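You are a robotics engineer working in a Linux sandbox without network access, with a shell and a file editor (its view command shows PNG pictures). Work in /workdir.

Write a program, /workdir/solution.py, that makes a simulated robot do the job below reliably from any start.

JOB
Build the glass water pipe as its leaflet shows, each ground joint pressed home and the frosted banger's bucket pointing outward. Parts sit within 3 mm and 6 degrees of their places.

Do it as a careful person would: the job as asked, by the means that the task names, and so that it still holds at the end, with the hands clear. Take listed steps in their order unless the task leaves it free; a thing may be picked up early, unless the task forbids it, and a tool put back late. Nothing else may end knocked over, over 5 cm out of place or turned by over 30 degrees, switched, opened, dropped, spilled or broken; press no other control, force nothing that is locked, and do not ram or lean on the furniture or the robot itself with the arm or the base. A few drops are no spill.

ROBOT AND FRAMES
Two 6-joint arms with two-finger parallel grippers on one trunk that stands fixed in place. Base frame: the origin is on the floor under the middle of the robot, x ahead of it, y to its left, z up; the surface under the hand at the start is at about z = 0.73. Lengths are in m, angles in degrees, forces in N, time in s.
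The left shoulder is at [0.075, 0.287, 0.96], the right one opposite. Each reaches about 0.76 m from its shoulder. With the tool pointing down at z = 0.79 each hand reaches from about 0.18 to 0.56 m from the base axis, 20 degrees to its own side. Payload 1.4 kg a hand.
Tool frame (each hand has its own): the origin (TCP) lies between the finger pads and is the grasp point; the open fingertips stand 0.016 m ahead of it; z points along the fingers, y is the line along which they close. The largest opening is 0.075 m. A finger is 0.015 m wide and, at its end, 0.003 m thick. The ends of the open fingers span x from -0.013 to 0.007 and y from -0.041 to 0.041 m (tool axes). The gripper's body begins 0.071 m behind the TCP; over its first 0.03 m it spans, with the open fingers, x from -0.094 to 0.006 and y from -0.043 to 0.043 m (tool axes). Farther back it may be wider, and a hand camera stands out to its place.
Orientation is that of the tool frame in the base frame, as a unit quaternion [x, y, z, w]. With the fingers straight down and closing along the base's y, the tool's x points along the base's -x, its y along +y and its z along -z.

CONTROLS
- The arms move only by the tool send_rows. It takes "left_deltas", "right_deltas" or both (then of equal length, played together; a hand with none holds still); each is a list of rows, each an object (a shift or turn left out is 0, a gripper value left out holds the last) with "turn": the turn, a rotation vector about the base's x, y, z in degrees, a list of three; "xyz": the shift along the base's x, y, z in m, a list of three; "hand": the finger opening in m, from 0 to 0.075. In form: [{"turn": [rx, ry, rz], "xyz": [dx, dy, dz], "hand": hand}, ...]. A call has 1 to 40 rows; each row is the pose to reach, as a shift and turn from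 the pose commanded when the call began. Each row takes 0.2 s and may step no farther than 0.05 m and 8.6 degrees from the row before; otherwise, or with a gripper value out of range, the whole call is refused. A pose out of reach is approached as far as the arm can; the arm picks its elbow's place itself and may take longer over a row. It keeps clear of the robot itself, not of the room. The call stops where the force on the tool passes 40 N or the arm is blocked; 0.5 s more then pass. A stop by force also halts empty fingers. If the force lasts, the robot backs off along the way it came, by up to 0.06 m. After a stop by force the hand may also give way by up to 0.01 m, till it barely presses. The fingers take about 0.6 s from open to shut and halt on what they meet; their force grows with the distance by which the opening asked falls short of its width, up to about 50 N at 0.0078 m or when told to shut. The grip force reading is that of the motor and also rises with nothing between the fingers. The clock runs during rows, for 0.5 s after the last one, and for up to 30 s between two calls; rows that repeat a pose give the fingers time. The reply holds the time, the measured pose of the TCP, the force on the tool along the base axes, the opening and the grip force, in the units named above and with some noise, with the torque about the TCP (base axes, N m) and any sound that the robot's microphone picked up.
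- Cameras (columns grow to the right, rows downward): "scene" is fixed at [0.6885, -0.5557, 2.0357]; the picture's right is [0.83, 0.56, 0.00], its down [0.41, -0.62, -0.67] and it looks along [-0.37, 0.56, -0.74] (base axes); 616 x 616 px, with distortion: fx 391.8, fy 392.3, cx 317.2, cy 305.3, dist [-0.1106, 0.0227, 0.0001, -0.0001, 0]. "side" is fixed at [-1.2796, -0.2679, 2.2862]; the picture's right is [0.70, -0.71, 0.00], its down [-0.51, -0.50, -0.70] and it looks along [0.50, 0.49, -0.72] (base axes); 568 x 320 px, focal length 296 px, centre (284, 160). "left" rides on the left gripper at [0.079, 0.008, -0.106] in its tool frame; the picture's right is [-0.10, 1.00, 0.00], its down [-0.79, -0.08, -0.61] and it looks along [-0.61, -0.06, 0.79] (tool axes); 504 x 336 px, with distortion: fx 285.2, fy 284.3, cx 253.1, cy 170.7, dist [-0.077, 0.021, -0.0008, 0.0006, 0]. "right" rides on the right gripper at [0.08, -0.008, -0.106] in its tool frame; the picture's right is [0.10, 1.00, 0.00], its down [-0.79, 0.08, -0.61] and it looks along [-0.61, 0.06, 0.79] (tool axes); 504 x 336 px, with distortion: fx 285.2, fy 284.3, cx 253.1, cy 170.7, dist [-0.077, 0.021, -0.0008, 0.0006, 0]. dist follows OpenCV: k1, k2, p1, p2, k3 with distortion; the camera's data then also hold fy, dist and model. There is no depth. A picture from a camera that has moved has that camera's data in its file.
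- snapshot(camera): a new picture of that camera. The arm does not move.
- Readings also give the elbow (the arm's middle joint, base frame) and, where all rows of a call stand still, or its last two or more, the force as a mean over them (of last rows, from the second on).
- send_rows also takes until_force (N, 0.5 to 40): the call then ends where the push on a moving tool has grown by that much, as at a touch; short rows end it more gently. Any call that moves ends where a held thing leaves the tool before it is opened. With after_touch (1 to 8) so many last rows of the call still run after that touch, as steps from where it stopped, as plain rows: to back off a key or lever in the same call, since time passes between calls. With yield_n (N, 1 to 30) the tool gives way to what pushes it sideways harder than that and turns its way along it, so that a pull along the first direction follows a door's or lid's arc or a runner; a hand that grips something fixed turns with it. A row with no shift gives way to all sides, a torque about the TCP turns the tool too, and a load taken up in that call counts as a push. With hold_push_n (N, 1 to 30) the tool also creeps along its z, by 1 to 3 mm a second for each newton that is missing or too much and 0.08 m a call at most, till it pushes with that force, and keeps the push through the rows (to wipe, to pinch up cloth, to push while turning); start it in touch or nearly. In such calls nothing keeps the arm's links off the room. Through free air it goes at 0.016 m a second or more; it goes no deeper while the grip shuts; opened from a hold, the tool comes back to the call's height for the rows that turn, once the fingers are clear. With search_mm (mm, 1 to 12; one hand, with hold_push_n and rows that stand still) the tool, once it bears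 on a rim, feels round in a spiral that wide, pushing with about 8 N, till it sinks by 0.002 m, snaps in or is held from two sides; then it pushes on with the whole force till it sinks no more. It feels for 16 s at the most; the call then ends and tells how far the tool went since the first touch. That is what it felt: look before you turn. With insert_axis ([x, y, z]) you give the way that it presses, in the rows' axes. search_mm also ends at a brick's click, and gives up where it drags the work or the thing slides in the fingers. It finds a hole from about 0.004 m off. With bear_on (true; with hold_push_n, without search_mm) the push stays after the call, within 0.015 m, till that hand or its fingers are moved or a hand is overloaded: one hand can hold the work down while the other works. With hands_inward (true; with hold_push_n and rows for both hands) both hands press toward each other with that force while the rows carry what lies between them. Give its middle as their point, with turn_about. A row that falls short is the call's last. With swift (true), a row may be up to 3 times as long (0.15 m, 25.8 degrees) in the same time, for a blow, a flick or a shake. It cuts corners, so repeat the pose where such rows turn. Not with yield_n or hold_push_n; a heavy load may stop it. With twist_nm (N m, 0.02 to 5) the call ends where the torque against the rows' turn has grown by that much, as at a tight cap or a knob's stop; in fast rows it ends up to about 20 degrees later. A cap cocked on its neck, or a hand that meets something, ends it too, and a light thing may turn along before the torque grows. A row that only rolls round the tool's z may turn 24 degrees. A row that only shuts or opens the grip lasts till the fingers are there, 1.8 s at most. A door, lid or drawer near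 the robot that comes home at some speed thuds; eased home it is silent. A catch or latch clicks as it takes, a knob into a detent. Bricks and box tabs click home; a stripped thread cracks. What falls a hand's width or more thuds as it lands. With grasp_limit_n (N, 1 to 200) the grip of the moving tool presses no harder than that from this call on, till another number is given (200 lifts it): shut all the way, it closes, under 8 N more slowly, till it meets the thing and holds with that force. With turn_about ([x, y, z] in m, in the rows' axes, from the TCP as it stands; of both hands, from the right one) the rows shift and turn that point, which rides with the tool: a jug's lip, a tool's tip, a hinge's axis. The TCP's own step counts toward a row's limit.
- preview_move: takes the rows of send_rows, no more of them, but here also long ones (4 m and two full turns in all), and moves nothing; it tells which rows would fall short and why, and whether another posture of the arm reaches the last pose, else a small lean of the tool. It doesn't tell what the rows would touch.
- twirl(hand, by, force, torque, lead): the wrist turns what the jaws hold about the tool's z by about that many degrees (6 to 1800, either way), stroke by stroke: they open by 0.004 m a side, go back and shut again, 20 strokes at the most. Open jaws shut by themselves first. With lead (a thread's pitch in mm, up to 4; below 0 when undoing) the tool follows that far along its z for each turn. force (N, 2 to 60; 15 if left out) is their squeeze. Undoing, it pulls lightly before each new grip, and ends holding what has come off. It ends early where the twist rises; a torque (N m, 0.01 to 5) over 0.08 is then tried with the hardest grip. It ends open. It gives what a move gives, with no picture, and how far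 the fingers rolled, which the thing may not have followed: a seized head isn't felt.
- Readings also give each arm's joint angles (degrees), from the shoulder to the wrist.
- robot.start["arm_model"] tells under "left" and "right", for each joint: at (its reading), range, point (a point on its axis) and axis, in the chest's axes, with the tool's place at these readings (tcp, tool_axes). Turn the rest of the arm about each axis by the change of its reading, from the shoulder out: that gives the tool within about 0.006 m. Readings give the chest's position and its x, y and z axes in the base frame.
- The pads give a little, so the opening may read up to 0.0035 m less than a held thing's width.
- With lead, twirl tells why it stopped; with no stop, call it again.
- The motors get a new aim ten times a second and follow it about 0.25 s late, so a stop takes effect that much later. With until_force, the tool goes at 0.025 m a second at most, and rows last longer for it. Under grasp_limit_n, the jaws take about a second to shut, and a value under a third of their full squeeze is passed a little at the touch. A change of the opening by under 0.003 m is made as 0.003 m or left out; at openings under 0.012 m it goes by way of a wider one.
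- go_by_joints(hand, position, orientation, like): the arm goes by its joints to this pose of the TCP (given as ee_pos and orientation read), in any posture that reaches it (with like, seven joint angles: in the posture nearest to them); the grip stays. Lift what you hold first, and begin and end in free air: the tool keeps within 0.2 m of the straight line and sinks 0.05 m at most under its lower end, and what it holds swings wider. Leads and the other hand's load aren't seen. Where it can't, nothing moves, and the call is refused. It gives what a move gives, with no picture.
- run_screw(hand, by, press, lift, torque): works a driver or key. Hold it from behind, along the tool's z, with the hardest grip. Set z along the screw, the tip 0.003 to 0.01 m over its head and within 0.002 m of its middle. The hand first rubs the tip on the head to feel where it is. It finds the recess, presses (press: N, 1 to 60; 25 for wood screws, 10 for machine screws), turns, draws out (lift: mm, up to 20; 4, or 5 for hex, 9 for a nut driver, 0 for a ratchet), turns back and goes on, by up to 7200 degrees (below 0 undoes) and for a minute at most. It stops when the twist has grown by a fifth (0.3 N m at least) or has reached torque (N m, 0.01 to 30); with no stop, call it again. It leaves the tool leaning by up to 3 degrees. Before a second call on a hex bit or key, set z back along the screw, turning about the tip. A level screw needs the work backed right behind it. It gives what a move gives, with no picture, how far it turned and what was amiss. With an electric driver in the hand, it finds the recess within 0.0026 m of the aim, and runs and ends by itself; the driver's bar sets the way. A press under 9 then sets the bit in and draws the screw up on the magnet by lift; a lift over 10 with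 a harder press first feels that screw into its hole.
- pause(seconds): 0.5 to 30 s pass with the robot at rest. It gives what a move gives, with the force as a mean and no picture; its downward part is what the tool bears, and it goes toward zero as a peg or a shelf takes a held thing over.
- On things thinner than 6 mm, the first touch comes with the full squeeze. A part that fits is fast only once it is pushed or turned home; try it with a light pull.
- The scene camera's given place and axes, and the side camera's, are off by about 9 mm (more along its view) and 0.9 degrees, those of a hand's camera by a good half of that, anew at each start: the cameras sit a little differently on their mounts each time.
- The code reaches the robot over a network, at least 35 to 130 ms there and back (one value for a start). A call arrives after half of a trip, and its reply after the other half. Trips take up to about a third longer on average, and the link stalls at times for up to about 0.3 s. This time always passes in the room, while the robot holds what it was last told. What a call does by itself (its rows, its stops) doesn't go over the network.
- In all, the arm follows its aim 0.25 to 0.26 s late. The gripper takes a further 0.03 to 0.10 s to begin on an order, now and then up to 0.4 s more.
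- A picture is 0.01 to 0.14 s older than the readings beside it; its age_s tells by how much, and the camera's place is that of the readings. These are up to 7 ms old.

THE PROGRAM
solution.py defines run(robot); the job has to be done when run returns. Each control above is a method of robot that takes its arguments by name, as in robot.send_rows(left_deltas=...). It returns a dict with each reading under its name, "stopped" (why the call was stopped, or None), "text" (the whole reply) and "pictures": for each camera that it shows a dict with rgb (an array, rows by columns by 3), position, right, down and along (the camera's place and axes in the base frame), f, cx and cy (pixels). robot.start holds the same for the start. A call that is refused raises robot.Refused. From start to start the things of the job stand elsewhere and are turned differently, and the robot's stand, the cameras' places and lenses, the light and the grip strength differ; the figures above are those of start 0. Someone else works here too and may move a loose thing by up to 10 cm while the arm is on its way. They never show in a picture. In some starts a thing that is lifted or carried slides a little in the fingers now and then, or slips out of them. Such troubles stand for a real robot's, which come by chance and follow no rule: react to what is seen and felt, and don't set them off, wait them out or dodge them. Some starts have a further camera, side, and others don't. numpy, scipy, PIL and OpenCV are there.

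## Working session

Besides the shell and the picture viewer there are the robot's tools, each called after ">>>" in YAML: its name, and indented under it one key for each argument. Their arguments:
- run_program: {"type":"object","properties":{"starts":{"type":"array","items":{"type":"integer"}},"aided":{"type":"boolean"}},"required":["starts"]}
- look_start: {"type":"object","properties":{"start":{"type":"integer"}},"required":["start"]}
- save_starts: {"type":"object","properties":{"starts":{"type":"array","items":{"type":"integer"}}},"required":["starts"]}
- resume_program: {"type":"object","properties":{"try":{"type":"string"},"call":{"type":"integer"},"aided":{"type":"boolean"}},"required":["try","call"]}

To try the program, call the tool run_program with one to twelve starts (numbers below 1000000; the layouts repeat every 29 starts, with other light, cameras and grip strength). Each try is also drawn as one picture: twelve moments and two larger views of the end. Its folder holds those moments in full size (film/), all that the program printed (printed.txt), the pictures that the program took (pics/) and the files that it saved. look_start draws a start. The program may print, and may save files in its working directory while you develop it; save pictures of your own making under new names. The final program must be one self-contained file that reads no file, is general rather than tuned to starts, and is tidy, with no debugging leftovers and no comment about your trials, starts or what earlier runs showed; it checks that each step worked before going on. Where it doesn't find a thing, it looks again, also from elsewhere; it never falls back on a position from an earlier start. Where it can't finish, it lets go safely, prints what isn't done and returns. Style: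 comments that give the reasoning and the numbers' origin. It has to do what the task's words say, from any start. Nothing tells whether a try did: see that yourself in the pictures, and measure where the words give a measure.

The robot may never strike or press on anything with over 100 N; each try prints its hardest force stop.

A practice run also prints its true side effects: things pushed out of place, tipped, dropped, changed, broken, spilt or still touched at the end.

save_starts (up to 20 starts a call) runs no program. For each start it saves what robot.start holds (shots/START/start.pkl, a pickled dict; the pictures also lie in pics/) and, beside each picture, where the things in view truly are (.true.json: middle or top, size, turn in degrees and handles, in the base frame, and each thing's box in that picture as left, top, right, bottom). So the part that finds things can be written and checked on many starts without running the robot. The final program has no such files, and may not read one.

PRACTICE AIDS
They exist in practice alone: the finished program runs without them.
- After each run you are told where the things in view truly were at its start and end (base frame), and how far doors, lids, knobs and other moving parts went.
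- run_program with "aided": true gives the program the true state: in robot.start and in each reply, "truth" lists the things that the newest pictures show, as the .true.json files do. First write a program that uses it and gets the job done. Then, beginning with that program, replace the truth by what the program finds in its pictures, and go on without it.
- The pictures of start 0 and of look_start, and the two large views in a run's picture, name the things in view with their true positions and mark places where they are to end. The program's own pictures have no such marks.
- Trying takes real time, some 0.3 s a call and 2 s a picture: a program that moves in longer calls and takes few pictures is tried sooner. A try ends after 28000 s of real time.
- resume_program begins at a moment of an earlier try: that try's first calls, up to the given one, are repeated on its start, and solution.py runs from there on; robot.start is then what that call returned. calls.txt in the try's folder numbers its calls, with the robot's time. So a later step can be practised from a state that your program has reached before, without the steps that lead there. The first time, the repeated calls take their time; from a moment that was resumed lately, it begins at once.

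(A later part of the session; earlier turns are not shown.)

>>> run_program:
  starts: [5018,5047]
  aided: true

```text
start 5018: the program ran to its end; ended at 1020 s after 640 calls; force stops 0; side effects: none; picture: runs/025_start5018/film.png
truly, at the start (base frame, m): honeycomb diffuser middle [0.432, 0.266, 0.757], turned -78.0 degrees; honeycomb diffuser middle [0.438, -0.287, 0.757], turned -89.0 degrees; banger liner middle [0.436, -0.151, 0.752], turned -89.0 degrees; bubble cap middle [0.437, -0.219, 0.771], turned -89.0 degrees; bowl lid middle [0.417, 0.332, 0.764], turned -78.0 degrees; long downstem middle [0.574, 0.22, 0.74], turned -96.0 degrees; reclaim catcher middle [0.56, -0.149, 0.771], turned -89.0 degrees; blue chamber middle [0.562, -0.285, 0.778], turned -89.0 degrees; small ash catcher middle [0.436, 0.501, 0.748], turned 168.0 degrees; frosted banger middle [0.498, -0.175, 0.765], turned -89.0 degrees; short downstem middle [0.492, 0.279, 0.766], turned -78.0 degrees; green chamber middle [0.525, 0.424, 0.778], turned -78.0 degrees; round bowl middle [0.389, 0.447, 0.742], turned 43.0 degrees; straight mouthpiece middle [0.561, -0.217, 0.787], turned -89.0 degrees; first bamboo rack middle [0.478, 0.345, 0.744], turned -78.0 degrees; pipe base middle [0.498, 0.07, 0.772], turned -90.0 degrees
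truly, at the end (base frame, m): banger liner middle [0.499, -0.053, 0.881], turned -84.0 degrees; bubble cap middle [0.5, -0.053, 0.911], turned -75.0 degrees; bowl lid middle [0.417, 0.332, 0.764], turned -78.0 degrees; long downstem middle [0.498, 0.15, 0.793], turned 153.0 degrees; reclaim catcher middle [0.498, -0.01, 0.821], turned -48.0 degrees; blue chamber middle [0.498, 0.07, 0.835], turned -54.0 degrees; small ash catcher middle [0.498, 0.15, 0.852], turned 140.0 degrees; frosted banger middle [0.498, -0.034, 0.861], turned -90.0 degrees; short downstem middle [0.498, 0.15, 0.884], turned -94.0 degrees; green chamber middle [0.498, 0.07, 0.895], turned -114.0 degrees; round bowl middle [0.389, 0.447, 0.742], turned 43.0 degrees; straight mouthpiece middle [0.56, -0.217, 0.787], turned -89.0 degrees; first bamboo rack middle [0.478, 0.345, 0.744], turned -78.0 degrees; second bamboo rack middle [0.498, -0.218, 0.744], turned -89.0 degrees
593 round bowl: it is not where it was
603 round bowl: it is not where it was
612 round bowl: it is not where it was
621 round bowl: it is not where it was
630 round bowl: it is not where it was
639 round bowl: it is not where it was
640 left ['round bowl', 'bowl lid', 'straight mouthpiece'] clock 1019 cpu 156 real 1336 pics 198

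start 5047: the program ran to its end; ended at 971 s after 601 calls; force stops 0; side effects: none; picture: runs/025_start5047/film.png
truly, at the start (base frame, m): honeycomb diffuser middle [0.432, 0.266, 0.757], turned -78.0 degrees; honeycomb diffuser middle [0.438, -0.287, 0.757], turned -89.0 degrees; banger liner middle [0.436, -0.151, 0.752], turned -89.0 degrees; bubble cap middle [0.437, -0.219, 0.771], turned -89.0 degrees; bowl lid middle [0.417, 0.332, 0.764], turned -78.0 degrees; long downstem middle [0.574, 0.22, 0.74], turned -96.0 degrees; reclaim catcher middle [0.56, -0.149, 0.771], turned -89.0 degrees; blue chamber middle [0.562, -0.285, 0.778], turned -89.0 degrees; small ash catcher middle [0.436, 0.501, 0.748], turned 168.0 degrees; frosted banger middle [0.498, -0.175, 0.765], turned -89.0 degrees; short downstem middle [0.492, 0.279, 0.766], turned -78.0 degrees; green chamber middle [0.525, 0.424, 0.778], turned -78.0 degrees; round bowl middle [0.389, 0.447, 0.742], turned 43.0 degrees; straight mouthpiece middle [0.561, -0.217, 0.787], turned -89.0 degrees; pipe base middle [0.498, 0.07, 0.772], turned -90.0 degrees; second bamboo rack middle [0.499, -0.218, 0.744], turned -89.0 degrees
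truly, at the end (base frame, m): banger liner middle [0.5, -0.054, 0.881], turned -83.0 degrees; bubble cap middle [0.501, -0.053, 0.911], turned -74.0 degrees; bowl lid middle [0.417, 0.332, 0.764], turned -78.0 degrees; long downstem middle [0.498, 0.15, 0.793], turned 146.0 degrees; reclaim catcher middle [0.498, -0.01, 0.821], turned -46.0 degrees; blue chamber middle [0.498, 0.07, 0.835], turned -51.0 degrees; small ash catcher middle [0.498, 0.15, 0.852], turned 93.0 degrees; frosted banger middle [0.499, -0.035, 0.861], turned -89.0 degrees; short downstem middle [0.498, 0.15, 0.884], turned -88.0 degrees; green chamber middle [0.498, 0.07, 0.895], turned -128.0 degrees; round bowl middle [0.389, 0.447, 0.742], turned 43.0 degrees; straight mouthpiece middle [0.56, -0.217, 0.787], turned -89.0 degrees; first bamboo rack middle [0.478, 0.345, 0.744], turned -78.0 degrees; second bamboo rack middle [0.498, -0.218, 0.744], turned -89.0 degrees
554 round bowl: it is not where it was
564 round bowl: it is not where it was
573 round bowl: it is not where it was
582 round bowl: it is not where it was
591 round bowl: it is not where it was
600 round bowl: it is not where it was
601 left ['round bowl', 'bowl lid', 'straight mouthpiece'] clock 971 cpu 137 real 1290 pics 192
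```

```bash
cd /workdir && for r in 5018 5047; do grep -n "round bowl" runs/025_start$r/log.txt | head -2 | cut -c1-150; sed -n '/===== round bowl/,$p' runs/025_start$r/log.txt | cut -c1-190 | head -30; done; cat show.py
```

```text
10:  12   17.3   find round bowl True 2.7s [12.2 -2.2 -17.5 -91.8]
319: 586  873.8 ===== round bowl on None
 586  873.8 ===== round bowl on None
 586  873.8   examine round bowl
 588  875.8     look l 0.1s ag 0.66 err[10.7 -2.4 -16.0 -92.0] tilt true 73 est 178.4
 588  875.8     confirm round bowl True 0.66
 588  875.8   find round bowl True 0.4s [10.1 -0.3 -15.7 -85.8]
 590  880.8     look l 0.1s ag 0.43 err[9.8 -0.1 -15.5 -85.1] tilt true 73 est 170.5
 590  880.8     confirm round bowl False 0.43
 590  880.8   find round bowl True 0.7s [9.9 -0.2 -15.7 -85.3]
 590  880.8   plan 2.8s left table [332.8 350.1 735.9] merit 2.34 grip [-4.4 3.1 5.1] w 14+18 tilt 170->72 pick yaw -39 pitch 57 put yaw -86 pitch -42
 590  880.8   take round bowl
 593  894.7     look l 0.2s ag 0.15 err[9.9 -0.2 -15.8 -85.4] tilt true 73 est 170.8
 593  894.7     confirm round bowl False 0.15
 593  894.7 PRINT round bowl: it is not where it was
 593  894.7   recover round bowl
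 595  901.1 ===== round bowl on None
 595  901.1   examine round bowl
 598  904.9     look l 0.1s
 598  904.9   find round bowl True 0.4s [10.3 -0.4 -15.6 -85.6]
 600  909.7     look l 0.1s ag 0.37 err[10.0 -0.3 -15.6 -85.2] tilt true 73 est 170.6
 600  909.7     confirm round bowl False 0.37
 600  909.7   find round bowl True 0.6s [10.1 -0.2 -15.7 -85.2]
 600  909.7   plan 2.6s left table [326.8 326.5 735.9] merit 1.77 grip [-5.2 1.5 5.1] w 14+18 tilt 170->72 pick yaw -39 pitch 56 put yaw -74 pitch -42
 600  909.7   take round bowl
 603  923.3     look l 0.2s ag 0.22 err[10.1 -0.2 -15.8 -85.2] tilt true 73 est 170.6
 603  923.3     confirm round bowl False 0.22
 603  923.3 PRINT round bowl: it is not where it was
 603  923.3   recover round bowl
 604  926.3 ===== round bowl on None
 604  926.3   examine round bowl
 607  930.1     look l 0.1s
10:  12   17.5   find round bowl True 2.7s [8.9 -1.3 -13.9 -83.9]
292: 547  821.0 ===== round bowl on None
 547  821.0 ===== round bowl on None
 547  821.0   examine round bowl
 549  823.1     look l 0.2s ag 0.57 err[8.7 -1.5 -13.6 -84.4] tilt true 73 est 169.7
 549  823.1     confirm round bowl True 0.69
 549  823.1   find round bowl True 0.5s [11.7 -0.8 -16.5 -86.4]
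 551  828.5     look l 0.1s ag 0.35 err[10.5 -0.8 -16.0 -86.1] tilt true 73 est 171.7
 551  828.5     confirm round bowl False 0.35
 551  828.5   find round bowl True 0.7s [11.1 -0.3 -15.5 -84.7]
 551  828.5   plan 3.4s left table [331.8 274.0 735.9] merit 2.36 grip [-5.2 1.4 5.1] w 14+18 tilt 170->72 pick yaw -39 pitch 56 put yaw -81 pitch -42
 551  828.5   take round bowl
 554  841.7     look l 0.2s ag 0.22 err[11.1 -0.3 -15.5 -84.7] tilt true 73 est 170.0
 554  841.7     confirm round bowl False 0.22
 554  841.7 PRINT round bowl: it is not where it was
 554  841.7   recover round bowl
 556  848.3 ===== round bowl on None
 556  848.3   examine round bowl
 559  852.2     look l 0.1s
 559  852.2   find round bowl True 0.4s [12.2 -0.5 -17.3 -86.0]
 561  857.1     look l 0.1s ag 0.39 err[10.3 -0.3 -16.1 -84.9] tilt true 73 est 170.3
 561  857.1     confirm round bowl False 0.39
 561  857.1   find round bowl True 0.7s [10.9 -0.1 -15.6 -84.1]
 561  857.1   plan 2.7s left table [327.1 259.9 735.9] merit 1.90 grip [-9.3 3.5 3.0] w 14+18 tilt 169->72 pick yaw -34 pitch 55 put yaw 95 pitch -42
 561  857.1   take round bowl
 564  869.8     look l 0.2s ag 0.22 err[10.9 -0.1 -15.7 -84.1] tilt true 73 est 169.4
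 564  869.8     confirm round bowl False 0.22
 564  869.8 PRINT round bowl: it is not where it was
 564  869.8   recover round bowl
 565  872.8 ===== round bowl on None
 565  872.8   examine round bowl
 568  876.7     look l 0.1s
"""show.py run part n1 n2 ... : crops (picture with outline after the fit, segmentation) of snapshots"""
from devload import *
R=load(sys.argv[1] if '_' in sys.argv[1] else sys.argv[1]);w=World();p=w.bodies[sys.argv[2]];rec=R['rec'];ims=[];rad=int(os.environ.get('RAD',60));S=int(os.environ.get('S',3))
for n in map(int,sys.argv[3:]):
    i=n-1;e=rec[i];assert e['call']=='snapshot',e['call'];j=i
    while j<len(rec) and rec[j]['call']=='snapshot': j+=1
    restore(w,rec[j]['before'] if j<len(rec) else R['end']);v=view_of(w,e)
    t=next((t for x in rec[i:j]+rec[i::-1] for t in x['r'].get('truth') or [] if t['name']==TRUE_NAME.get(p.name,p.name)),None)
    c=v.project(v.arm.camera,p.centre if p.known and (t is None or 'diff' in p.name) else np.array(t['centre']))
    ims+=[overlay(w,v,S=S,crop=(c,rad),seg=g) for g in(0,1)]
mont(ims,int(os.environ.get('COLS',4)))
```

```bash
cd /workdir && export OMP_NUM_THREADS=1 OPENBLAS_NUM_THREADS=1; sed -n '40,60p' devload.py; cat t_find.py devtruth.py; cat > t_b.py <<'E'
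from devload import *
R=load(sys.argv[1]);rec=R['rec'];w=World();p=w.bodies[sys.argv[2]];ns=list(map(int,sys.argv[3:]))
class H: pass
views=[]
for n in ns:
    restore(w,rec[n]['before']);v=view_of(w,rec[n-1]);views=[v]+frozen(views) if False else frozen([v])+views
eyes=Eyes(w,None)
t=next(t for x in rec[ns[-1]-1::-1] for t in x['r'].get('truth') or [] if t['name']==TRUE_NAME.get(p.name,p.name))
tr=Eyes.trial
def trial(s,body,views,parent,pose,bonus=0.):
    r=tr(s,body,views,parent,pose,bonus);sv=w.save();w.restore(r[1])
    print('  trial from tilt %3.0f -> %3.0f'%(angle_between(pose[:3,2],UP)/DEG,angle_between(body.pose[:3,2],UP)/DEG),nm(parent),'like %.2f'%r[0],'ag',[round(w.agreement([v],body),2) for v in views],np.round(truth_misfit(body,t,body.pose)*1e3,1));w.restore(sv);return r
nm=lambda x:getattr(x,'name',None)
Eyes.trial=trial
print([np.round(angle_between(r[:3,2],UP)/DEG) for r in rest_poses(p)])
print(eyes.find(p,views))
mont([overlay(w,v,S=3,crop=(v.project(v.arm.camera,p.centre),50),seg=g) for v in views for g in(0,1)],4)
E
python3 t_b.py 025_start5018 "round bowl" 588 590;python3 t_b.py 025_start5018 "round bowl" 598 600
```

```text
def view_of(w,e,cls=None):
    c,p=pic(e);return (cls or View)(w.arms[1 if c=='left' else -1],p)
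def grid_rays(v,step=1):
    y,x=np.mgrid[0:336:step,0:504:step];return v.rays(v.arm.camera,np.c_[x.ravel(),y.ravel()].astype(float)),x.shape
"""t_find.py run part first last... : find with the snapshots first..last"""
from devload import *
R=load(sys.argv[1]);rec=R['rec'];first=int(sys.argv[3]);ims=[]
for last in map(int,sys.argv[4:]):
    w=World();views=[];T=[]
    for i in range(first-1,last):
        e=rec[i]
        if e['call']!='snapshot': continue
        j=i
        while j<len(rec) and rec[j]['call']=='snapshot': j+=1
        restore(w,rec[j]['before'] if j<len(rec) else R['end']);views+=frozen([view_of(w,e)]);T=(e['r'].get('truth') or [])+T
    p=w.bodies[sys.argv[2]];p.missed=True;w.covariance*=1e-4;E=Eyes(w,None);t0=time.time()
    for least in (.66,.6,.55,.5,.45,.4,.35,.3,.2):
        t0=time.time()
        if E.find(p,views,least): break
    T=[t for e in rec[:last][::-1] for t in e['r'].get('truth') or []];t=truth_of(p,T)
    print(last,len(views),'views least',least,'%.1fs'%(time.time()-t0),'parent',getattr(p.parent,'name',None),'like %.2f ag %.2f'%(likeness(E.windows(p,views,p.centre),p.pose),w.agreement(views,p)),np.round(p.centre,3),t and (np.round(truth_misfit(p,t,p.pose)*1e3,1),t['tilt']))
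    for v in sorted(views,key=lambda v:length(p.centre-v.arm.camera[:3,3])+9*(not v.inside(v.project(v.arm.camera,p.centre),20)))[:2]: ims+=[overlay(w,v,S=3,crop=(v.project(v.arm.camera,p.centre),45),seg=g) for g in(0,1)]
mont(ims,4)
# ---- truth as a measurement (development only)
TRUE_NAME={'base':'pipe base','left rack':'first bamboo rack','right rack':'second bamboo rack','first diffuser':'honeycomb diffuser','second diffuser':'honeycomb diffuser','leaflet':'pipe leaflet'}
TRUE_MIDDLE={'base':(0,0,.0425),'left rack':(0,0,.0145),'right rack':(0,0,.0145),'frosted banger':(0,-.0245,.0275)}
def true_middle(b): return np.array(TRUE_MIDDLE.get(b.name,b.middle))
def truth_of(b,truth):
    ts=[t for t in truth or [] if t['name']==TRUE_NAME.get(b.name,b.name)]
    if ts and 'diffuser' in b.name:
        t=min(ts,key=lambda t:np.linalg.norm(t['centre']-b.centre));return t if np.linalg.norm(t['centre']-b.centre)<.12 else None
    return ts[0] if ts else None
def truth_misfit(b,t,pose):
    m=np.array(t['centre'])-carry(pose,true_middle(b))
    if t['tilt']<=1 and abs(sum(t['foot_top_z'])/2-t['centre'][2])<.0008: m[2]=(m[2]+sum(t['foot_top_z'])-2*carry(pose,true_middle(b))[2])/3
    if not b.round and abs(pose[2,1])<.7: m=np.r_[m,wrapped((t['yaw']+90)*DEG-heading(-pose[:3,1])-np.pi/2)*.06]
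    if t['tilt']>4: m=np.r_[m,(t['tilt']*DEG-angle_between(pose[:3,2],UP))*.05]
    return m
def truth_update(w,bodies,truth,sigma=.45*MM,gate=None):
    for b in bodies:
        t=truth_of(b,truth) if b.known else None
        if t is None: continue
        pose=b.pose;m=truth_misfit(b,t,pose)
        J=np.array([(truth_misfit(b,t,pose@nudge(-e))-truth_misfit(b,t,pose@nudge(e)))/(2*e.max()) for e in np.diag([1e-3]*3+[.005]*3)]).T
        Hm=J@np.linalg.inv(adjoint(pose))@b.sensitivity(w.size)
        S=Hm@w.covariance@Hm.T+np.eye(len(m))*sigma**2;K=w.covariance@Hm.T@np.linalg.inv(S);d=K@m
        w.covariance=w.covariance-K@S@K.T
        for n in w.nodes: n.restore(n.save(),d[n.states])
[np.float64(72.0), np.float64(180.0), np.float64(0.0)]
  trial from tilt 180 -> 171 None like 0.75 ag [np.float64(0.43), np.float64(0.76)] [  9.9  -0.2 -15.7 -85.3]
  trial from tilt 180 -> 171 None like 0.75 ag [np.float64(0.43), np.float64(0.76)] [  9.9  -0.2 -15.6 -85.4]
  trial from tilt 180 -> 171 None like 0.75 ag [np.float64(0.44), np.float64(0.76)] [  9.9  -0.2 -15.5 -85.5]
  trial from tilt 180 -> 171 None like 0.75 ag [np.float64(0.43), np.float64(0.76)] [  9.9  -0.2 -15.5 -85.6]
  trial from tilt 180 -> 171 None like 0.75 ag [np.float64(0.43), np.float64(0.76)] [  9.9  -0.2 -15.6 -85.3]
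  trial from tilt 171 -> 170 None like 0.75 ag [np.float64(0.43), np.float64(0.76)] [  9.7  -0.1 -15.6 -84.6]
  trial from tilt   0 ->   0 left rack like 0.20 ag [np.float64(0.0), np.float64(0.0)] [-89.2 102.6 -20.5  63.7]
  trial from tilt   0 ->   0 short downstem like 0.20 ag [np.float64(0.0), np.float64(0.0)] [-109.9  297.3 -177.8   63.7]
True
[np.float64(72.0), np.float64(180.0), np.float64(0.0)]
  trial from tilt 180 -> 171 None like 0.76 ag [np.float64(0.4), np.float64(0.76)] [ 10.   -0.3 -15.7 -85.2]
  trial from tilt 180 -> 171 None like 0.76 ag [np.float64(0.39), np.float64(0.76)] [ 10.1  -0.2 -15.7 -85.2]
  trial from tilt 180 -> 171 None like 0.76 ag [np.float64(0.38), np.float64(0.76)] [ 10.2  -0.2 -15.6 -85.3]
  trial from tilt 180 -> 171 None like 0.76 ag [np.float64(0.38), np.float64(0.76)] [ 10.2  -0.2 -15.6 -85.3]
  trial from tilt 180 -> 171 None like 0.76 ag [np.float64(0.41), np.float64(0.76)] [ 10.1  -0.3 -15.7 -85.3]
  trial from tilt 171 -> 170 None like 0.75 ag [np.float64(0.36), np.float64(0.76)] [  9.7  -0.2 -15.8 -84.3]
  trial from tilt   0 ->   0 left rack like 0.20 ag [np.float64(0.0), np.float64(0.0)] [-89.1 102.4 -20.5  63.7]
  trial from tilt   0 ->   0 short downstem like 0.20 ag [np.float64(0.0), np.float64(0.0)] [-109.9  297.3 -177.8   63.7]
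True
```

View /tmp/a.png

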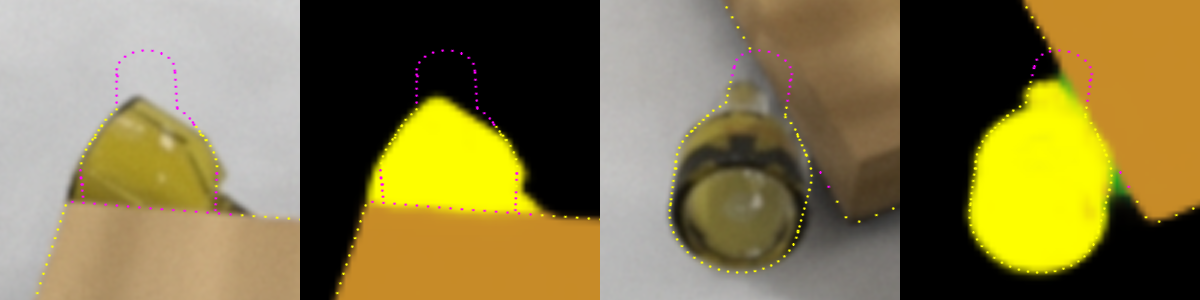

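```bash
cd /workdir && export OMP_NUM_THREADS=1 OPENBLAS_NUM_THREADS=1; python3 - <<'E'
f='src/65_eyes.py';s=open(f).read()
a=s.index('    def likeliest(');b=s.index('    def trial(')
s=s[:a]+'''    @staticmethod
    def distinct(body, guesses, count):
        """The best so many guesses (likeness, pose and so on) that differ by some 15 degrees or the like in place.
        A round body's spin makes no difference, or one pose would crowd out all others."""
        marks, kept = body.middle + body.radius * np.array([UP, -UP, (not body.round, 0, 0)]), []
        for guess in sorted(guesses, key=lambda guess: -guess[0]):
            gaps = (length(carry(guess[1] - other[1], marks)).max() for other in kept)
            if len(kept) < count and all(gap > 0.25 * body.radius for gap in gaps):
                kept.append(guess)
        return kept

    def likeliest(self, body, views, stacks, ways):
        """The best few poses that the stacks lead to."""
        found, spots = [], []
        for spot, poses in stacks:
            if self.suits(body, spot) and all(length(spot - other) > 0.25 * body.radius for other in spots):
                spots.append(spot)
                windows = sorted(self.windows(body, views, spot), key=lambda window: -window.weight * window.chance.sum())[:3]
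                found += self.distinct(body, [(likeness(windows, pose), pose, windows) for pose in poses], 8)
        found = self.distinct(body, found, 12)
        found = [self.climb(body, windows, pose, ways) for value, pose, windows in found if value > 0.6 * found[0][0] > 0.07]
        return [pose for _, pose in self.distinct(body, found, 5 if body.name in SEATS else 1)]

'''+s[b:]
open(f,'w').write(s)
E
python3 t_b.py 025_start5018 "round bowl" 588 590;python3 t_b.py 025_start5047 "round bowl" 549 551; python3 t_b.py 025_start5047 "round bowl" 549
cat > t_ex.py <<'E'
"""replay every examine of a loose part: is the pose found right, and how well does each view agree"""
from devload import *
import re
from multiprocessing import Pool
if os.environ.get('OLD'): exec(open('old/src22/65_eyes.py').read())
def job(run):
    R=load(run);rec=R['rec'];L=open('runs/%s/log.txt'%run).read().splitlines();out=[]
    for k,l in enumerate(L):
        m=re.match(r'\s*\d+\s+\S+\s+examine (.*)',l)
        if not m or m[1] not in SEATS: continue
        ns=[]
        for x in L[k+1:]:
            if ' look ' in x: ns.append(int(x.split()[0]))
            elif not re.search('confirm|find|route|play|set_open|aim_at',x): break
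        if not ns: continue
        w=World();p=w.bodies[m[1]];views=[]
        for n in ns[:2]:
            if n>=len(rec): break
            restore(w,rec[n]['before']);views=frozen([view_of(w,rec[n-1])])+views
        if p.parent is not None or not views: continue
        T=[t for e in rec[:ns[-1]][::-1] for t in e['r'].get('truth') or []];t=truth_of(p,T)
        if t is None: continue
        w.covariance*=1e-4;p.local=None;E=Eyes(w,None);t0=time.process_time();ok=E.find(p,views);dt=time.process_time()-t0
        if not ok: out.append((run,m[1],ns,None,0,[0],dt));continue
        e=truth_misfit(p,t,p.pose);out.append((run,m[1],ns,length(e)*1e3,likeness(E.windows(p,views,p.centre),p.pose),[round(w.agreement([v],p),2) for v in views],dt))
    return out
runs=[d.split('/')[1] for a in sys.argv[1:] for d in sorted(glob.glob('runs/%s_*/rec.pkl'%a))]
res=sum(Pool(8).map(job,runs),[]);pickle.dump(res,open('/tmp/ex%s.pkl'%os.environ.get('OLD',''),'wb'))
bad=[r for r in res if r[3] is None or r[3]>8];good=[r for r in res if r not in bad]
print(len(res),'examines, wrong',len(bad),'cpu %.1f'%np.mean([r[6] for r in res]),'| good: like pct',np.percentile([r[4] for r in good],[2,10,25,50]).round(2),'min ag pct',np.percentile([min(r[5]) for r in good],[2,10,25,50]).round(2))
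for r in bad[:int(os.environ.get('N',25))]: print(' ',r[0],r[1],r[2],r[3] and round(r[3]),'like %.2f'%r[4],list(map(float,r[5])))
E
nproc; ls runs/02[0-2]_*/rec.pkl | wc -l; OLD=1 N=0 python3 t_ex.py 020 021 022 025; python3 t_ex.py 020 021 022 025
```

```text
[np.float64(72.0), np.float64(180.0), np.float64(0.0)]
  trial from tilt 180 -> 171 None like 0.75 ag [np.float64(0.43), np.float64(0.76)] [  9.9  -0.2 -15.7 -85.3]
  trial from tilt  72 ->  75 None like 0.73 ag [np.float64(0.67), np.float64(0.36)] [ 14.9 -10.3  -2.7  -1.3]
  trial from tilt  72 ->  71 None like 0.73 ag [np.float64(0.6), np.float64(0.32)] [20.9 -9.7 -1.7  1.5]
  trial from tilt  72 ->  72 None like 0.68 ag [np.float64(0.19), np.float64(0.32)] [ 2.4 -8.7 -1.3  0.5]
  trial from tilt 171 -> 170 None like 0.75 ag [np.float64(0.43), np.float64(0.76)] [  9.7  -0.1 -15.6 -84.6]
  trial from tilt   0 ->   0 left rack like 0.20 ag [np.float64(0.0), np.float64(0.0)] [-89.2 102.6 -20.5  63.7]
  trial from tilt   0 ->   0 short downstem like 0.20 ag [np.float64(0.0), np.float64(0.0)] [-109.9  297.3 -177.8   63.7]
True
[np.float64(72.0), np.float64(180.0), np.float64(0.0)]
  trial from tilt 180 -> 170 None like 0.77 ag [np.float64(0.37), np.float64(0.72)] [ 11.1  -0.2 -15.5 -84.7]
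  trial from tilt  72 ->  66 None like 0.72 ag [np.float64(0.7), np.float64(0.19)] [ 19.  -11.   -0.6   5.9]
  trial from tilt  72 ->  60 None like 0.80 ag [np.float64(0.66), np.float64(0.36)] [ 2.4 -3.9  0.9 11.4]
  trial from tilt  72 ->  73 None like 0.70 ag [np.float64(0.56), np.float64(0.29)] [ 22.7 -11.1  -0.7  -0.2]
  trial from tilt  72 ->  72 None like 0.69 ag [np.float64(0.12), np.float64(0.34)] [  3.5 -10.2  -1.3   0.5]
  trial from tilt 170 -> 169 None like 0.77 ag [np.float64(0.38), np.float64(0.71)] [ 10.8   0.  -15.6 -83.4]
  trial from tilt   0 ->   0 left rack like 0.20 ag [np.float64(0.0), np.float64(0.0)] [-88.3 102.2 -20.5  63.7]
  trial from tilt   0 ->   0 short downstem like 0.20 ag [np.float64(0.0), np.float64(0.0)] [-109.4  296.8 -178.2   63.7]
True
[np.float64(72.0), np.float64(180.0), np.float64(0.0)]
  trial from tilt  72 ->  72 None like 0.89 ag [np.float64(0.79)] [ 1.8  0.4 -2.2  1.1]
  trial from tilt 180 -> 173 None like 0.83 ag [np.float64(0.72)] [ 11.6  -1.1 -16.4 -87.4]
  trial from tilt   0 ->   4 None like 0.76 ag [np.float64(0.42)] [ 27.1  -3.5 -11.4  59.8]
  trial from tilt  72 ->  75 None like 0.69 ag [np.float64(0.43)] [24.9 -3.1 -0.3 -2.1]
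  trial from tilt  72 ->  72 None like 0.68 ag [np.float64(0.29)] [ 19.6 -10.5  -1.3   0.5]
  trial from tilt 172 -> 169 None like 0.82 ag [np.float64(0.74)] [ 12.8  -0.2 -18.7 -83.9]
  trial from tilt   0 ->   0 left rack like 0.20 ag [np.float64(0.0)] [-88.3 102.2 -20.5  63.7]
  trial from tilt   0 ->   0 short downstem like 0.20 ag [np.float64(0.0)] [-109.5  296.8 -178.3   63.7]
True
1
34
164 examines, wrong 13 cpu 0.6 | good: like pct [0.66 0.79 0.84 0.88] min ag pct [0.45 0.61 0.77 0.86]
164 examines, wrong 12 cpu 0.6 | good: like pct [0.66 0.78 0.84 0.88] min ag pct [0.45 0.6  0.77 0.86]
  020_start1176 blue chamber [356, 358] 28 like 0.83 [0.41, 0.61]
  025_start5018 round bowl [588, 590] 87 like 0.75 [0.43, 0.76]
  025_start5018 round bowl [598, 600] 87 like 0.76 [0.4, 0.76]
  025_start5018 round bowl [607, 609] 87 like 0.75 [0.43, 0.75]
  025_start5018 round bowl [616, 618] 88 like 0.76 [0.41, 0.74]
  025_start5018 round bowl [634, 636] 87 like 0.76 [0.4, 0.76]
  025_start5047 round bowl [549, 551] 12 like 0.80 [0.66, 0.36]
  025_start5047 round bowl [559, 561] 86 like 0.77 [0.39, 0.7]
  025_start5047 round bowl [568, 570] 12 like 0.81 [0.68, 0.38]
  025_start5047 round bowl [577, 579] 88 like 0.77 [0.41, 0.73]
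  025_start5047 round bowl [586, 588] 86 like 0.76 [0.39, 0.61]
  025_start5047 round bowl [595, 597] 12 like 0.80 [0.6, 0.41]
```

```bash
cd /workdir && export OMP_NUM_THREADS=1 OPENBLAS_NUM_THREADS=1; python3 - <<'E'
s=open('t_b.py').read()
s=s.replace("eyes=Eyes(w,None)","eyes=Eyes(w,None);w.covariance*=1e-4").replace("[round(w.agreement([v],body),2) for v in views]","[float(round(w.agreement([v],body),2)) for v in views],'head %d'%(heading(body.pose[:3,2])/DEG)")
s=s.replace("print(eyes.find(p,views))","""cl=Eyes.climb
def climb(body,windows,pose,ways,axes=np.eye(3)):
    r=cl(body,windows,pose,ways,axes);print('  climb tilt %3d head %4d -> %4d  %.2f -> %.2f'%(angle_between(pose[:3,2],UP)/DEG,heading(pose[:3,2])/DEG,heading(r[1][:3,2])/DEG,likeness(windows,pose),r[0]),np.round(truth_misfit(body,t,pose)*1e3)[:3],np.round(truth_misfit(body,t,r[1])*1e3)[:3]);return r
Eyes.climb=staticmethod(climb)
print(eyes.find(p,views))
best=max((shifted(q,np.array(t['centre'])-carry(q,p.middle)) for q in upright((0,0,0),np.arange(72)*5*DEG)@rest_poses(p)[0]),key=lambda q:likeness(eyes.windows(p,views,np.array(t['centre'])),q))
print('true',heading(best[:3,2])/DEG,[likeness(eyes.windows(p,[v],np.array(t['centre'])),best) for v in views]);r=eyes.trial(p,views,None,best);p.local=best""")
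open('t_b.py','w').write(s)
E
python3 t_b.py 025_start5018 "round bowl" 588 590
```

```text
[np.float64(72.0), np.float64(180.0), np.float64(0.0)]
  climb tilt  72 head  -60 ->  -68  0.70 -> 0.72 [ 13. -10.  -1.] [ 13. -11.  -1.]
  climb tilt  72 head  -80 ->  -62  0.70 -> 0.73 [ 13. -10.  -1.] [ 16. -10.  -1.]
  climb tilt 179 head -126 -> -126  0.66 -> 0.74 [  9.   2. -13.] [ 10.  -2. -13.]
  climb tilt  72 head  -40 ->  -44  0.61 -> 0.73 [ 13. -10.  -1.] [ 20. -10.  -1.]
  climb tilt  72 head -100 ->  -63  0.60 -> 0.73 [ 13. -10.  -1.] [ 16. -10.  -1.]
  climb tilt  72 head -120 -> -147  0.55 -> 0.69 [ 13. -10.  -1.] [ 2. -9. -1.]
  climb tilt  72 head  -20 ->  -45  0.53 -> 0.73 [ 13. -10.  -1.] [ 20. -10.  -1.]
  climb tilt  72 head -140 -> -144  0.50 -> 0.68 [ 13. -10.  -1.] [  2. -10.  -1.]
  trial from tilt 180 -> 171 None like 0.75 ag [0.43, 0.76] head 111 [  9.9  -0.2 -15.7 -85.3]
  trial from tilt  72 ->  75 None like 0.73 ag [0.67, 0.36] head -61 [ 14.9 -10.3  -2.7  -1.3]
  trial from tilt  72 ->  71 None like 0.73 ag [0.6, 0.32] head -46 [20.9 -9.7 -1.7  1.5]
  trial from tilt  72 ->  72 None like 0.68 ag [0.19, 0.32] head -147 [ 2.4 -8.7 -1.3  0.5]
  trial from tilt 171 -> 170 None like 0.75 ag [0.43, 0.76] head 116 [  9.7  -0.1 -15.6 -84.6]
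  trial from tilt   0 ->   0 left rack like 0.20 ag [0.0, 0.0] head 11 [-89.2 102.6 -20.5  63.7]
  trial from tilt   0 ->   0 short downstem like 0.20 ag [0.0, 0.0] head 36 [-109.9  297.3 -177.8   63.7]
True
true 170.0 [np.float64(0.8557152812742094), np.float64(0.8539393123125555)]
  trial from tilt  72 ->  75 None like 0.86 ag [0.78, 0.74] head 166 [-1.   1.  -0.8 -2.1]
```

View /tmp/a.png

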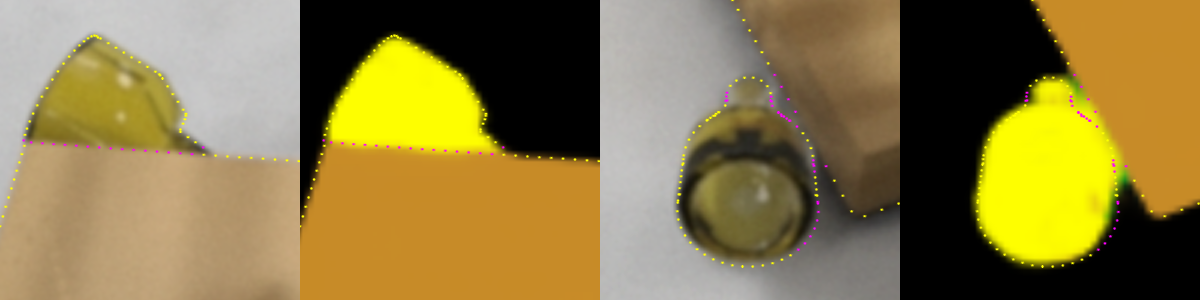

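```bash
cd /workdir && export OMP_NUM_THREADS=1 OPENBLAS_NUM_THREADS=1; python3 - <<'E'
f='src/65_eyes.py';s=open(f).read()
a=s.index('    @staticmethod\n    def distinct(');b=s.index('    def trial(')
s=s[:a]+'''    @staticmethod
    def distinct(body, guesses, count, apart):
        """The best so many guesses (likeness, pose and so on) that lie this angle apart, or as far in place.
        A round body's spin makes no difference, or one pose would crowd out all others."""
        marks, kept = body.middle + body.radius * np.array([UP, -UP, (not body.round, 0, 0)]), []
        for guess in sorted(guesses, key=lambda guess: -guess[0]):
            gaps = (length(carry(guess[1] - other[1], marks)).max() for other in kept)
            if len(kept) < count and all(gap > apart * body.radius for gap in gaps):
                kept.append(guess)
        return kept

    def likeliest(self, body, views, stacks, ways):
        """The best few poses that the stacks lead to. A climb bridges some 20 degrees, so its starts are spread out."""
        found, spots = [], []
        for spot, poses in stacks:
            if self.suits(body, spot) and all(length(spot - other) > 0.25 * body.radius for other in spots):
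                spots.append(spot)
                windows = sorted(self.windows(body, views, spot), key=lambda window: -window.weight * window.chance.sum())[:3]
                found += [(likeness(windows, pose), pose, windows) for pose in poses]
        found = self.distinct(body, found, 14, 35 * DEG)
        found = [self.climb(body, windows, pose, ways) for value, pose, windows in found if value > 0.5 * found[0][0] > 0.06]
        return [pose for _, pose in self.distinct(body, found, 5 if body.name in SEATS else 1, 15 * DEG)]

'''+s[b:]
open(f,'w').write(s)
E
python3 t_b.py 025_start5018 "round bowl" 588 590 | cut -c1-120; time python3 t_ex.py 020 021 022 025
```

```text
[np.float64(72.0), np.float64(180.0), np.float64(0.0)]
  climb tilt  72 head  -60 ->  -68  0.70 -> 0.72 [ 13. -10.  -1.] [ 13. -11.  -1.]
  climb tilt 179 head -126 -> -126  0.66 -> 0.74 [  9.   2. -13.] [ 10.  -2. -13.]
  climb tilt  72 head -100 ->  -63  0.60 -> 0.73 [ 13. -10.  -1.] [ 16. -10.  -1.]
  climb tilt  72 head  -20 ->  -45  0.53 -> 0.73 [ 13. -10.  -1.] [ 20. -10.  -1.]
  climb tilt  72 head -140 -> -144  0.50 -> 0.68 [ 13. -10.  -1.] [  2. -10.  -1.]
  climb tilt  72 head  180 ->  171  0.47 -> 0.85 [ 13. -10.  -1.] [ 0.  0. -1.]
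  climb tilt  72 head   19 ->    2  0.44 -> 0.67 [ 13. -10.  -1.] [22. -1. -1.]
  climb tilt  72 head   59 ->   85  0.40 -> 0.72 [ 13. -10.  -1.] [13. 10. -1.]
  climb tilt  72 head  140 ->  131  0.39 -> 0.77 [ 13. -10.  -1.] [ 2.  8. -1.]
  climb tilt  72 head   99 ->   87  0.37 -> 0.72 [ 13. -10.  -1.] [13. 10. -1.]
  climb tilt   0 head   53 ->   53  0.37 -> 0.44 [  9.   2. -13.] [ 24.  -5. -13.]
  trial from tilt  72 ->  76 None like 0.86 ag [0.78, 0.74] head 166 [-1.1  1.1 -0.8 -2.4]
  trial from tilt  72 ->  77 None like 0.82 ag [0.76, 0.61] head 150 [-1.4  4.9  0.3 -3.5]
  trial from tilt 180 -> 171 None like 0.75 ag [0.43, 0.76] head 111 [  9.9  -0.2 -15.7 -85.3]
  trial from tilt  72 ->  75 None like 0.73 ag [0.67, 0.36] head -61 [ 14.9 -10.3  -2.7  -1.3]
  trial from tilt  72 ->  71 None like 0.73 ag [0.6, 0.32] head -46 [20.9 -9.7 -1.7  1.5]
  trial from tilt 171 -> 170 None like 0.75 ag [0.43, 0.76] head 116 [  9.7  -0.1 -15.6 -84.6]
  trial from tilt   0 ->   0 left rack like 0.20 ag [0.0, 0.0] head 11 [-89.2 102.6 -20.5  63.7]
  trial from tilt   0 ->   0 short downstem like 0.20 ag [0.0, 0.0] head 36 [-109.9  297.3 -177.8   63.7]
True
true 170.0 [np.float64(0.8557152812742094), np.float64(0.8539393123125555)]
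  trial from tilt  72 ->  75 None like 0.86 ag [0.78, 0.74] head 166 [-1.   1.  -0.8 -2.1]
164 examines, wrong 1 cpu 0.6 | good: like pct [0.67 0.79 0.85 0.88] min ag pct [0.46 0.63 0.75 0.85]
  020_start1176 blue chamber [356, 358] 31 like 0.84 [0.41, 0.5]
real	1m7.097s
user	1m53.410s
sys	0m1.473s
```

```bash
cd /workdir && export OMP_NUM_THREADS=1 OPENBLAS_NUM_THREADS=1; python3 - <<'E'
f='src/70_task.py';s=open(f).read()
a=s.index('    def examine(');b=s.index('    def locate(')
s=s[:a]+'''    def examine(self, body):
        """Look at a body closely from two sides, or from up to four while its outline fits badly in any view.
        Tells whether it is there, or was found nearby."""
        older = self.missed_in.pop(body, [])
        for count in range(4):
            spot = body.centre
            sights = [spot - view.arm.camera[:3, 3] for view in older]
            for arm in sorted(self.arms, key=lambda arm: length(spot - SHOULDER[arm.side])):
                if not self.load(arm) and self.aim_at(arm, spot, 0.12 + 1.4 * body.radius, unlike=sights, ignore=[body]):
                    views = self.eyes.look(arm)
                    body.missed = body.lost or not self.eyes.confirm(body, views)
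                    if body.missed or body.parent is None and body.name in SEATS:
                        self.eyes.find(body, views + older)
                    older += frozen(views)
                    break
            if count and (body.lost or not any(self.eyes.fits_badly(body, [view], 0.55) for view in older)):
                break
        return not body.lost

'''+s[b:]
s=s.replace('''        if part.lost:
            raise Setback("it is not where it was")''','''        self.missed_in = {part: frozen(views)} if part.lost else {}
        if part.lost:
            raise Setback("it is not where it was")''')
s=s.replace('''# attempt: the tool pose that was last made for
''','''# attempt: the tool pose that was last made for
        self.missed_in = {}  # the views that did not show a part as expected; they help to rule out a wrong pose
''')
open(f,'w').write(s)
f='src/65_eyes.py';s=open(f).read()
s=s.replace('''    def refute(self, body, views):
        """Whether the views ought to show a good stretch of the body's outline, and do not."""
        return not self.confirm(body, views) and len(self.world.shown(views, body)) > 25
''','''    def fits_badly(self, body, views, least):
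        """Whether the views ought to show a good stretch of the body's outline, and show less than this share of it."""
        return self.world.agreement(views, body) < least and len(self.world.shown(views, body)) > 25

    def refute(self, body, views):
        return not self.confirm(body, views) and self.fits_badly(body, views, 1)
''')
open(f,'w').write(s)
E
cat > t_syn.py <<'E'
"""synthetic: part at rest next to a rack, ideal blurred masks, two examine views"""
from devload import *
from multiprocessing import Pool
if os.environ.get('OLD'): exec(open('old/src22/65_eyes.py').read())
R=load('025_start5018');rec=R['rec'];P=pic(rec[587])[1];st=rec[586]['before']
def render(w,arm):
    v=Bare(arm,P);y,x=np.mgrid[0:168,0:252];rays=v.rays(arm.camera,np.c_[x.ravel(),y.ravel()]*2+.5);d=np.full(len(rays),np.inf);lab=np.zeros(len(rays),int)
    for o,s,p in w.screens(arm):
        h=first_hit([s],p,arm.camera[:3,3],rays);lab[h<d]=s.look;d=np.minimum(d,h)
    v.chances=np.array([cv2.GaussianBlur((lab==k).reshape(168,252).astype('f'),(0,0),.8) for k in range(15)]);v.clutter=v.chances[CLEAR:].sum(0);return v
PL=Planner(World())
def job(seed):
    rng=np.random.default_rng(seed);w=World();restore(w,st);w.covariance*=1e-4;PL.world=w;names=list(SEATS);p=w.bodies[names[seed%14]]
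    for n in names: w.bodies[n].local=w.bodies[n].parent=None
    rack=w.racks[1];rests=rest_poses(p)
    while True:
        q=upright(np.r_[rack.pose[:2,3]+rng.uniform(-.17,.17,2),TABLE_Z],rng.uniform(-4,4))@rests[0 if rng.random()<.6 else rng.integers(len(rests))]
        c=min(clearance_from(b.solids,b.pose,carry(q,p.skin)).min() for b in(rack,w.base))
        if .001<c<.02 and q[0,3]<.6: break
    arm=w.arms[1];arm.opening=.075;views=[];sights=[];w.put(p,None,q,LYING);c=p.centre
    for k in range(2):
        T=PL.viewpoint(arm,c,.12+1.4*p.radius,unlike=sights,ignore=[p])
        if T is None: return p.name,seed,None,0,0
        arm.set_read(forward(1,arm.reading_at(T))[0]);views=frozen([render(w,arm)])+views;sights.append(c-arm.camera[:3,3])
    p.local=None;E=Eyes(w,None);t0=time.process_time();ok=E.find(p,views);dt=time.process_time()-t0
    if not ok: return p.name,seed,999,0,dt
    marks=p.middle+p.radius*np.array([UP,-UP,(not p.round,0,0)])
    return p.name,seed,length(carry(p.pose-q,marks)).max()*1e3,min(w.agreement([v],p) for v in views),dt
res=[r for r in Pool(2).map(job,range(int(sys.argv[1]))) if r[2] is not None]
bad=[r for r in res if r[2]>5];print(len(res),'wrong',len(bad),'cpu %.1f'%np.mean([r[4] for r in res]))
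print([(r[0],r[1],round(r[2]),round(float(r[3]),2)) for r in bad][:30])
E
time OLD=1 python3 t_syn.py 280; python3 t_syn.py 280
```

```text
280 wrong 1 cpu 0.4
[('bowl lid', 82, 15, 0.65)]
280 wrong 0 cpu 0.5
[]
real	1m23.324s
user	2m35.566s
sys	0m0.456s
```

```bash
cd /workdir && export OMP_NUM_THREADS=1 OPENBLAS_NUM_THREADS=1; python3 - <<'E'
f='src/65_eyes.py';s=open(f).read()
a=s.index('    def fits_badly(');b=s.index('    def revise(')
s=s[:a]+'''    def refute(self, body, views):
        """Whether the views ought to show a good stretch of the body's outline, and do not."""
        return not self.confirm(body, views) and len(self.world.shown(views, body)) > 25

'''+s[b:]
open(f,'w').write(s)
f='src/70_task.py';s=open(f).read()
s=s.replace("not any(self.eyes.fits_badly(body, [view], 0.55) for view in older)","all(self.world.agreement([view], body) > 0.55 for view in older)")
open(f,'w').write(s)
E
diff old/src22/65_eyes.py src/65_eyes.py | grep -c '^[<>]'; sed -n '/===== straight mouthpiece/,$p' runs/022_start1505/log.txt | cut -c1-170 | sed -n '2p;14,32p'; cat calls.py | head -20
```

```text
22
 701  947.7   plan 0.7s left seat merit 3.62 grip [0.0 -0.0 95.0] w 40+18 tilt 0->0 pick yaw -45 pitch 54 put yaw -24 pitch 54
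 725  979.5     look l+r 0.4s ag 0.81 err/green chamber[0.0 1.1 -0.4] tilt true 1 est 0.3 left [-0.2 0.1 11.6] pag 0.56 inhand [35.8 0.2 24.9]
 725  979.5   press_home straight mouthpiece
 727  983.4       play l 6 F [0.3 0.2 2.7] op 39.2 
 728  984.9       play l 5 F [0.2 0.3 3.4] op 38.9 
 729  986.5       play l 5 F [-1.1  0.8  3.5] op 38.9 
 730  988.0       play l 5 F [-0.6  0.4  5. ] op 38.9 
 731  990.0       play l 7 F [-2.7  1.   4.2] op 38.9 
 734  991.4     look l+r 0.4s ag 0.26 err/green chamber[-7.3 2.7 -0.1 0.7] tilt true 5 est 4.2 left [13.8 -3.9 2.0] pag 0.52 inhand [35.6 0.2 25.2]
 734  991.4     confirm straight mouthpiece True 0.83
 734  991.4     confirm base True 0.64
 738  996.2     look l+r 0.4s ag 0.76 err/green chamber[0.2 -0.4 -0.0] tilt true 0 est 0.5 left [-0.0 -0.0 1.2] pag 0.74
 738  996.2     confirm bowl lid False 0.00
 739 1001.3   plan 0.8s left seat merit 3.39 grip [-0.0 0.0 97.0] w 40+18 tilt 0->0 pick yaw -21 pitch 35 put yaw -28 pitch 34
 739 1001.3   take straight mouthpiece
 741 1004.3     look l 0.2s ag 0.80 err/green chamber[0.3 -0.3 -0.1] tilt true 0 est 0.3 left [-0.1 0.0 1.2] pag 0.77
 744 1006.9     look l 0.2s ag 0.86 err/green chamber[0.3 -0.3 -0.0] tilt true 0 est 0.3 left [-0.1 0.0 1.2] pag 0.85
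 747 1011.1       play l 5 F [-0.6  0.3 -0.1] op 39.6 
 747 1011.1   press_home straight mouthpiece
 748 1012.6       play l 5 F [ 2.4 -1.2  3.6] op 39.6 
from devload import *
R=load(sys.argv[1]);a,b=int(sys.argv[2]),int(sys.argv[3]);w=World()
for e in R['rec']:
    if a<=e['n']<=b and e['call']!='snapshot':
        k=e['args'];side='left' if 'left_deltas' in k else 'right';rows=k.get(side+'_deltas',[]);r=e['r']
        sd=1 if side=='left' else -1;aim=forward(sd,e['aim'][side])[0]
        q=np.array(r[side+'_joint angles'])
        print(e['n'],side[0],len(rows),'last',np.round(np.array(rows[-1]['xyz'])*1e3,1),np.round(rows[-1]['turn'],1),'from',np.round(aim[:3,3]*1e3),'got',np.round(np.array(r[side+'_ee_pos'])*1e3,1),'q',q,brief(r)[:200])
```

```bash
cd /workdir && export OMP_NUM_THREADS=1 OPENBLAS_NUM_THREADS=1; python3 - <<'E'
f='src/70_task.py';s=open(f).read()
a=s.index('    def press_home(');b=s.index('        self.eyes.doubt(self.world.base, 0.7)')
s=s[:a]+'''    def lags(self, part):
        return lag_per_newton(part.parent.points, part.parent.axes, part.pose[:3, 3])

    def press_home(self, part, goal, most):
        """Lower the part to its seat and press with growing force until the joint snaps home. Gives that force."""
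        arm, hands, snaps = part.parent, self.hands, self.hands.snaps
        if self.miss(part)[2] > 8 * MM:
            hands.glide(arm, self.over_seat(part, goal, 5 * MM * UP), stride=0.005, still=3)
        if hands.force(arm)[2] < TOUCH:
            self.lower(part, self.world.seat(part), -4 * MM)
        rest, lags = hands.aim[arm], self.lags(part)
        force = resting = hands.force(arm)[2]
        while hands.snaps == snaps and force < most - 1:
            force = min(force + 4, most)
            if not hands.aim_for(arm, rest + (force - resting) * lags, stride=0.003, still=3):
                break
        hands.aim_for(arm, arm.q, stride=0.008)  # aimed at where they are, the joints neither push nor pull
        return force

    def join(self, part, move, in_socket):
        """Make the joint, let go and check the result. A ground joint is home when it has been heard to snap,
        or else when it sits right after a second and firm push."""
        snaps, self.attempt = self.hands.snaps, move.goal @ move.grip
        cameras = [move.arm] if in_socket else self.insert(part, move.goal)
        force, most = 0, min(move.push, MOST_LAG / abs(self.lags(part)).max())
        # A part is only set in, for a new grip, where this one is too weak for the snap and would just rock the pipe,
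        # and where it is still turned aside: once it has snapped home, it cannot be turned.
        if most < SNAP_PUSH and not in_socket and part.name not in DROP_IN or not self.faces_out(part, part.pose, 4):
            self.lower(part, self.world.seat(part), 2 * MM)
        elif self.hands.snaps == snaps:
            force = self.press_home(part, move.goal, min(most, LIGHT_PUSH) if part.name in DROP_IN else most)
'''+s[b:]
s=s.replace("TOUCH = 3.5      # N;","LIGHT_PUSH = 6   # N; settles a part that only drops in, and is just clear of the friction\nTOUCH = 3.5      # N;")
open(f,'w').write(s)
E
grep -n "30)" src/55_plan.py | head -3; diff old/src22/70_task.py src/70_task.py | head -120; ./mk.sh devtask.py
```

```text
43:                pushes += [np.minimum(0.75 / np.maximum(lever, 1e-3), 0 if rim or in_socket else 30)]
10a11
> LIGHT_PUSH = 6   # N; settles a part that only drops in, and is just clear of the friction
26a28
>         self.missed_in = {}  # the views that did not show a part as expected; they help to rule out a wrong pose
106,108c108,111
<         """Look at a body closely from two sides. Tells whether it is there, or was found nearby."""
<         older, sights = [], []
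<         for _ in range(2):
---
>         """Look at a body closely from two sides, or from up to four while its outline fits badly in any view.
>         Tells whether it is there, or was found nearby."""
>         older = self.missed_in.pop(body, [])
>         for count in range(4):
109a113
>             sights = [spot - view.arm.camera[:3, 3] for view in older]
116d119
<                     sights.append(spot - arm.camera[:3, 3])
118a122,123
>             if count and (body.lost or all(self.world.agreement([view], body) > 0.55 for view in older)):
>                 break
136a142
>         self.missed_in = {part: frozen(views)} if part.lost else {}
312,314c318,322
<     def press_home(self, part, goal, push, regripped):
<         """Lower the part to its seat and press with growing force until the joint snaps home. Gives that force.
<         A first grip that cannot give the force for the snap would only rock the pipe, and just sets the part in."""
---
>     def lags(self, part):
>         return lag_per_newton(part.parent.points, part.parent.axes, part.pose[:3, 3])
> 
>     def press_home(self, part, goal, most):
>         """Lower the part to its seat and press with growing force until the joint snaps home. Gives that force."""
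320,323c328,329
<         rest, resting, lags = hands.aim[arm], hands.force(arm)[2], lag_per_newton(arm.points, arm.axes, part.pose[:3, 3])
<         most, force = min(30, push, MOST_LAG / abs(lags).max()), resting
<         if part.name in DROP_IN or most < SNAP_PUSH and not regripped:
<             most = min(most, 6)
---
>         rest, lags = hands.aim[arm], self.lags(part)
>         force = resting = hands.force(arm)[2]
336,338c342,346
<         force = 0
<         if not self.faces_out(part, part.pose, 4):
<             self.lower(part, self.world.seat(part), 2 * MM)  # once it has snapped home, it cannot be turned
---
>         force, most = 0, min(move.push, MOST_LAG / abs(self.lags(part)).max())
>         # A part is only set in, for a new grip, where this one is too weak for the snap and would just rock the pipe,
>         # and where it is still turned aside: once it has snapped home, it cannot be turned.
>         if most < SNAP_PUSH and not in_socket and part.name not in DROP_IN or not self.faces_out(part, part.pose, 4):
>             self.lower(part, self.world.seat(part), 2 * MM)
340c348
<             force = self.press_home(part, move.goal, move.push, in_socket)
---
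>             force = self.press_home(part, move.goal, min(most, LIGHT_PUSH) if part.name in DROP_IN else most)
```

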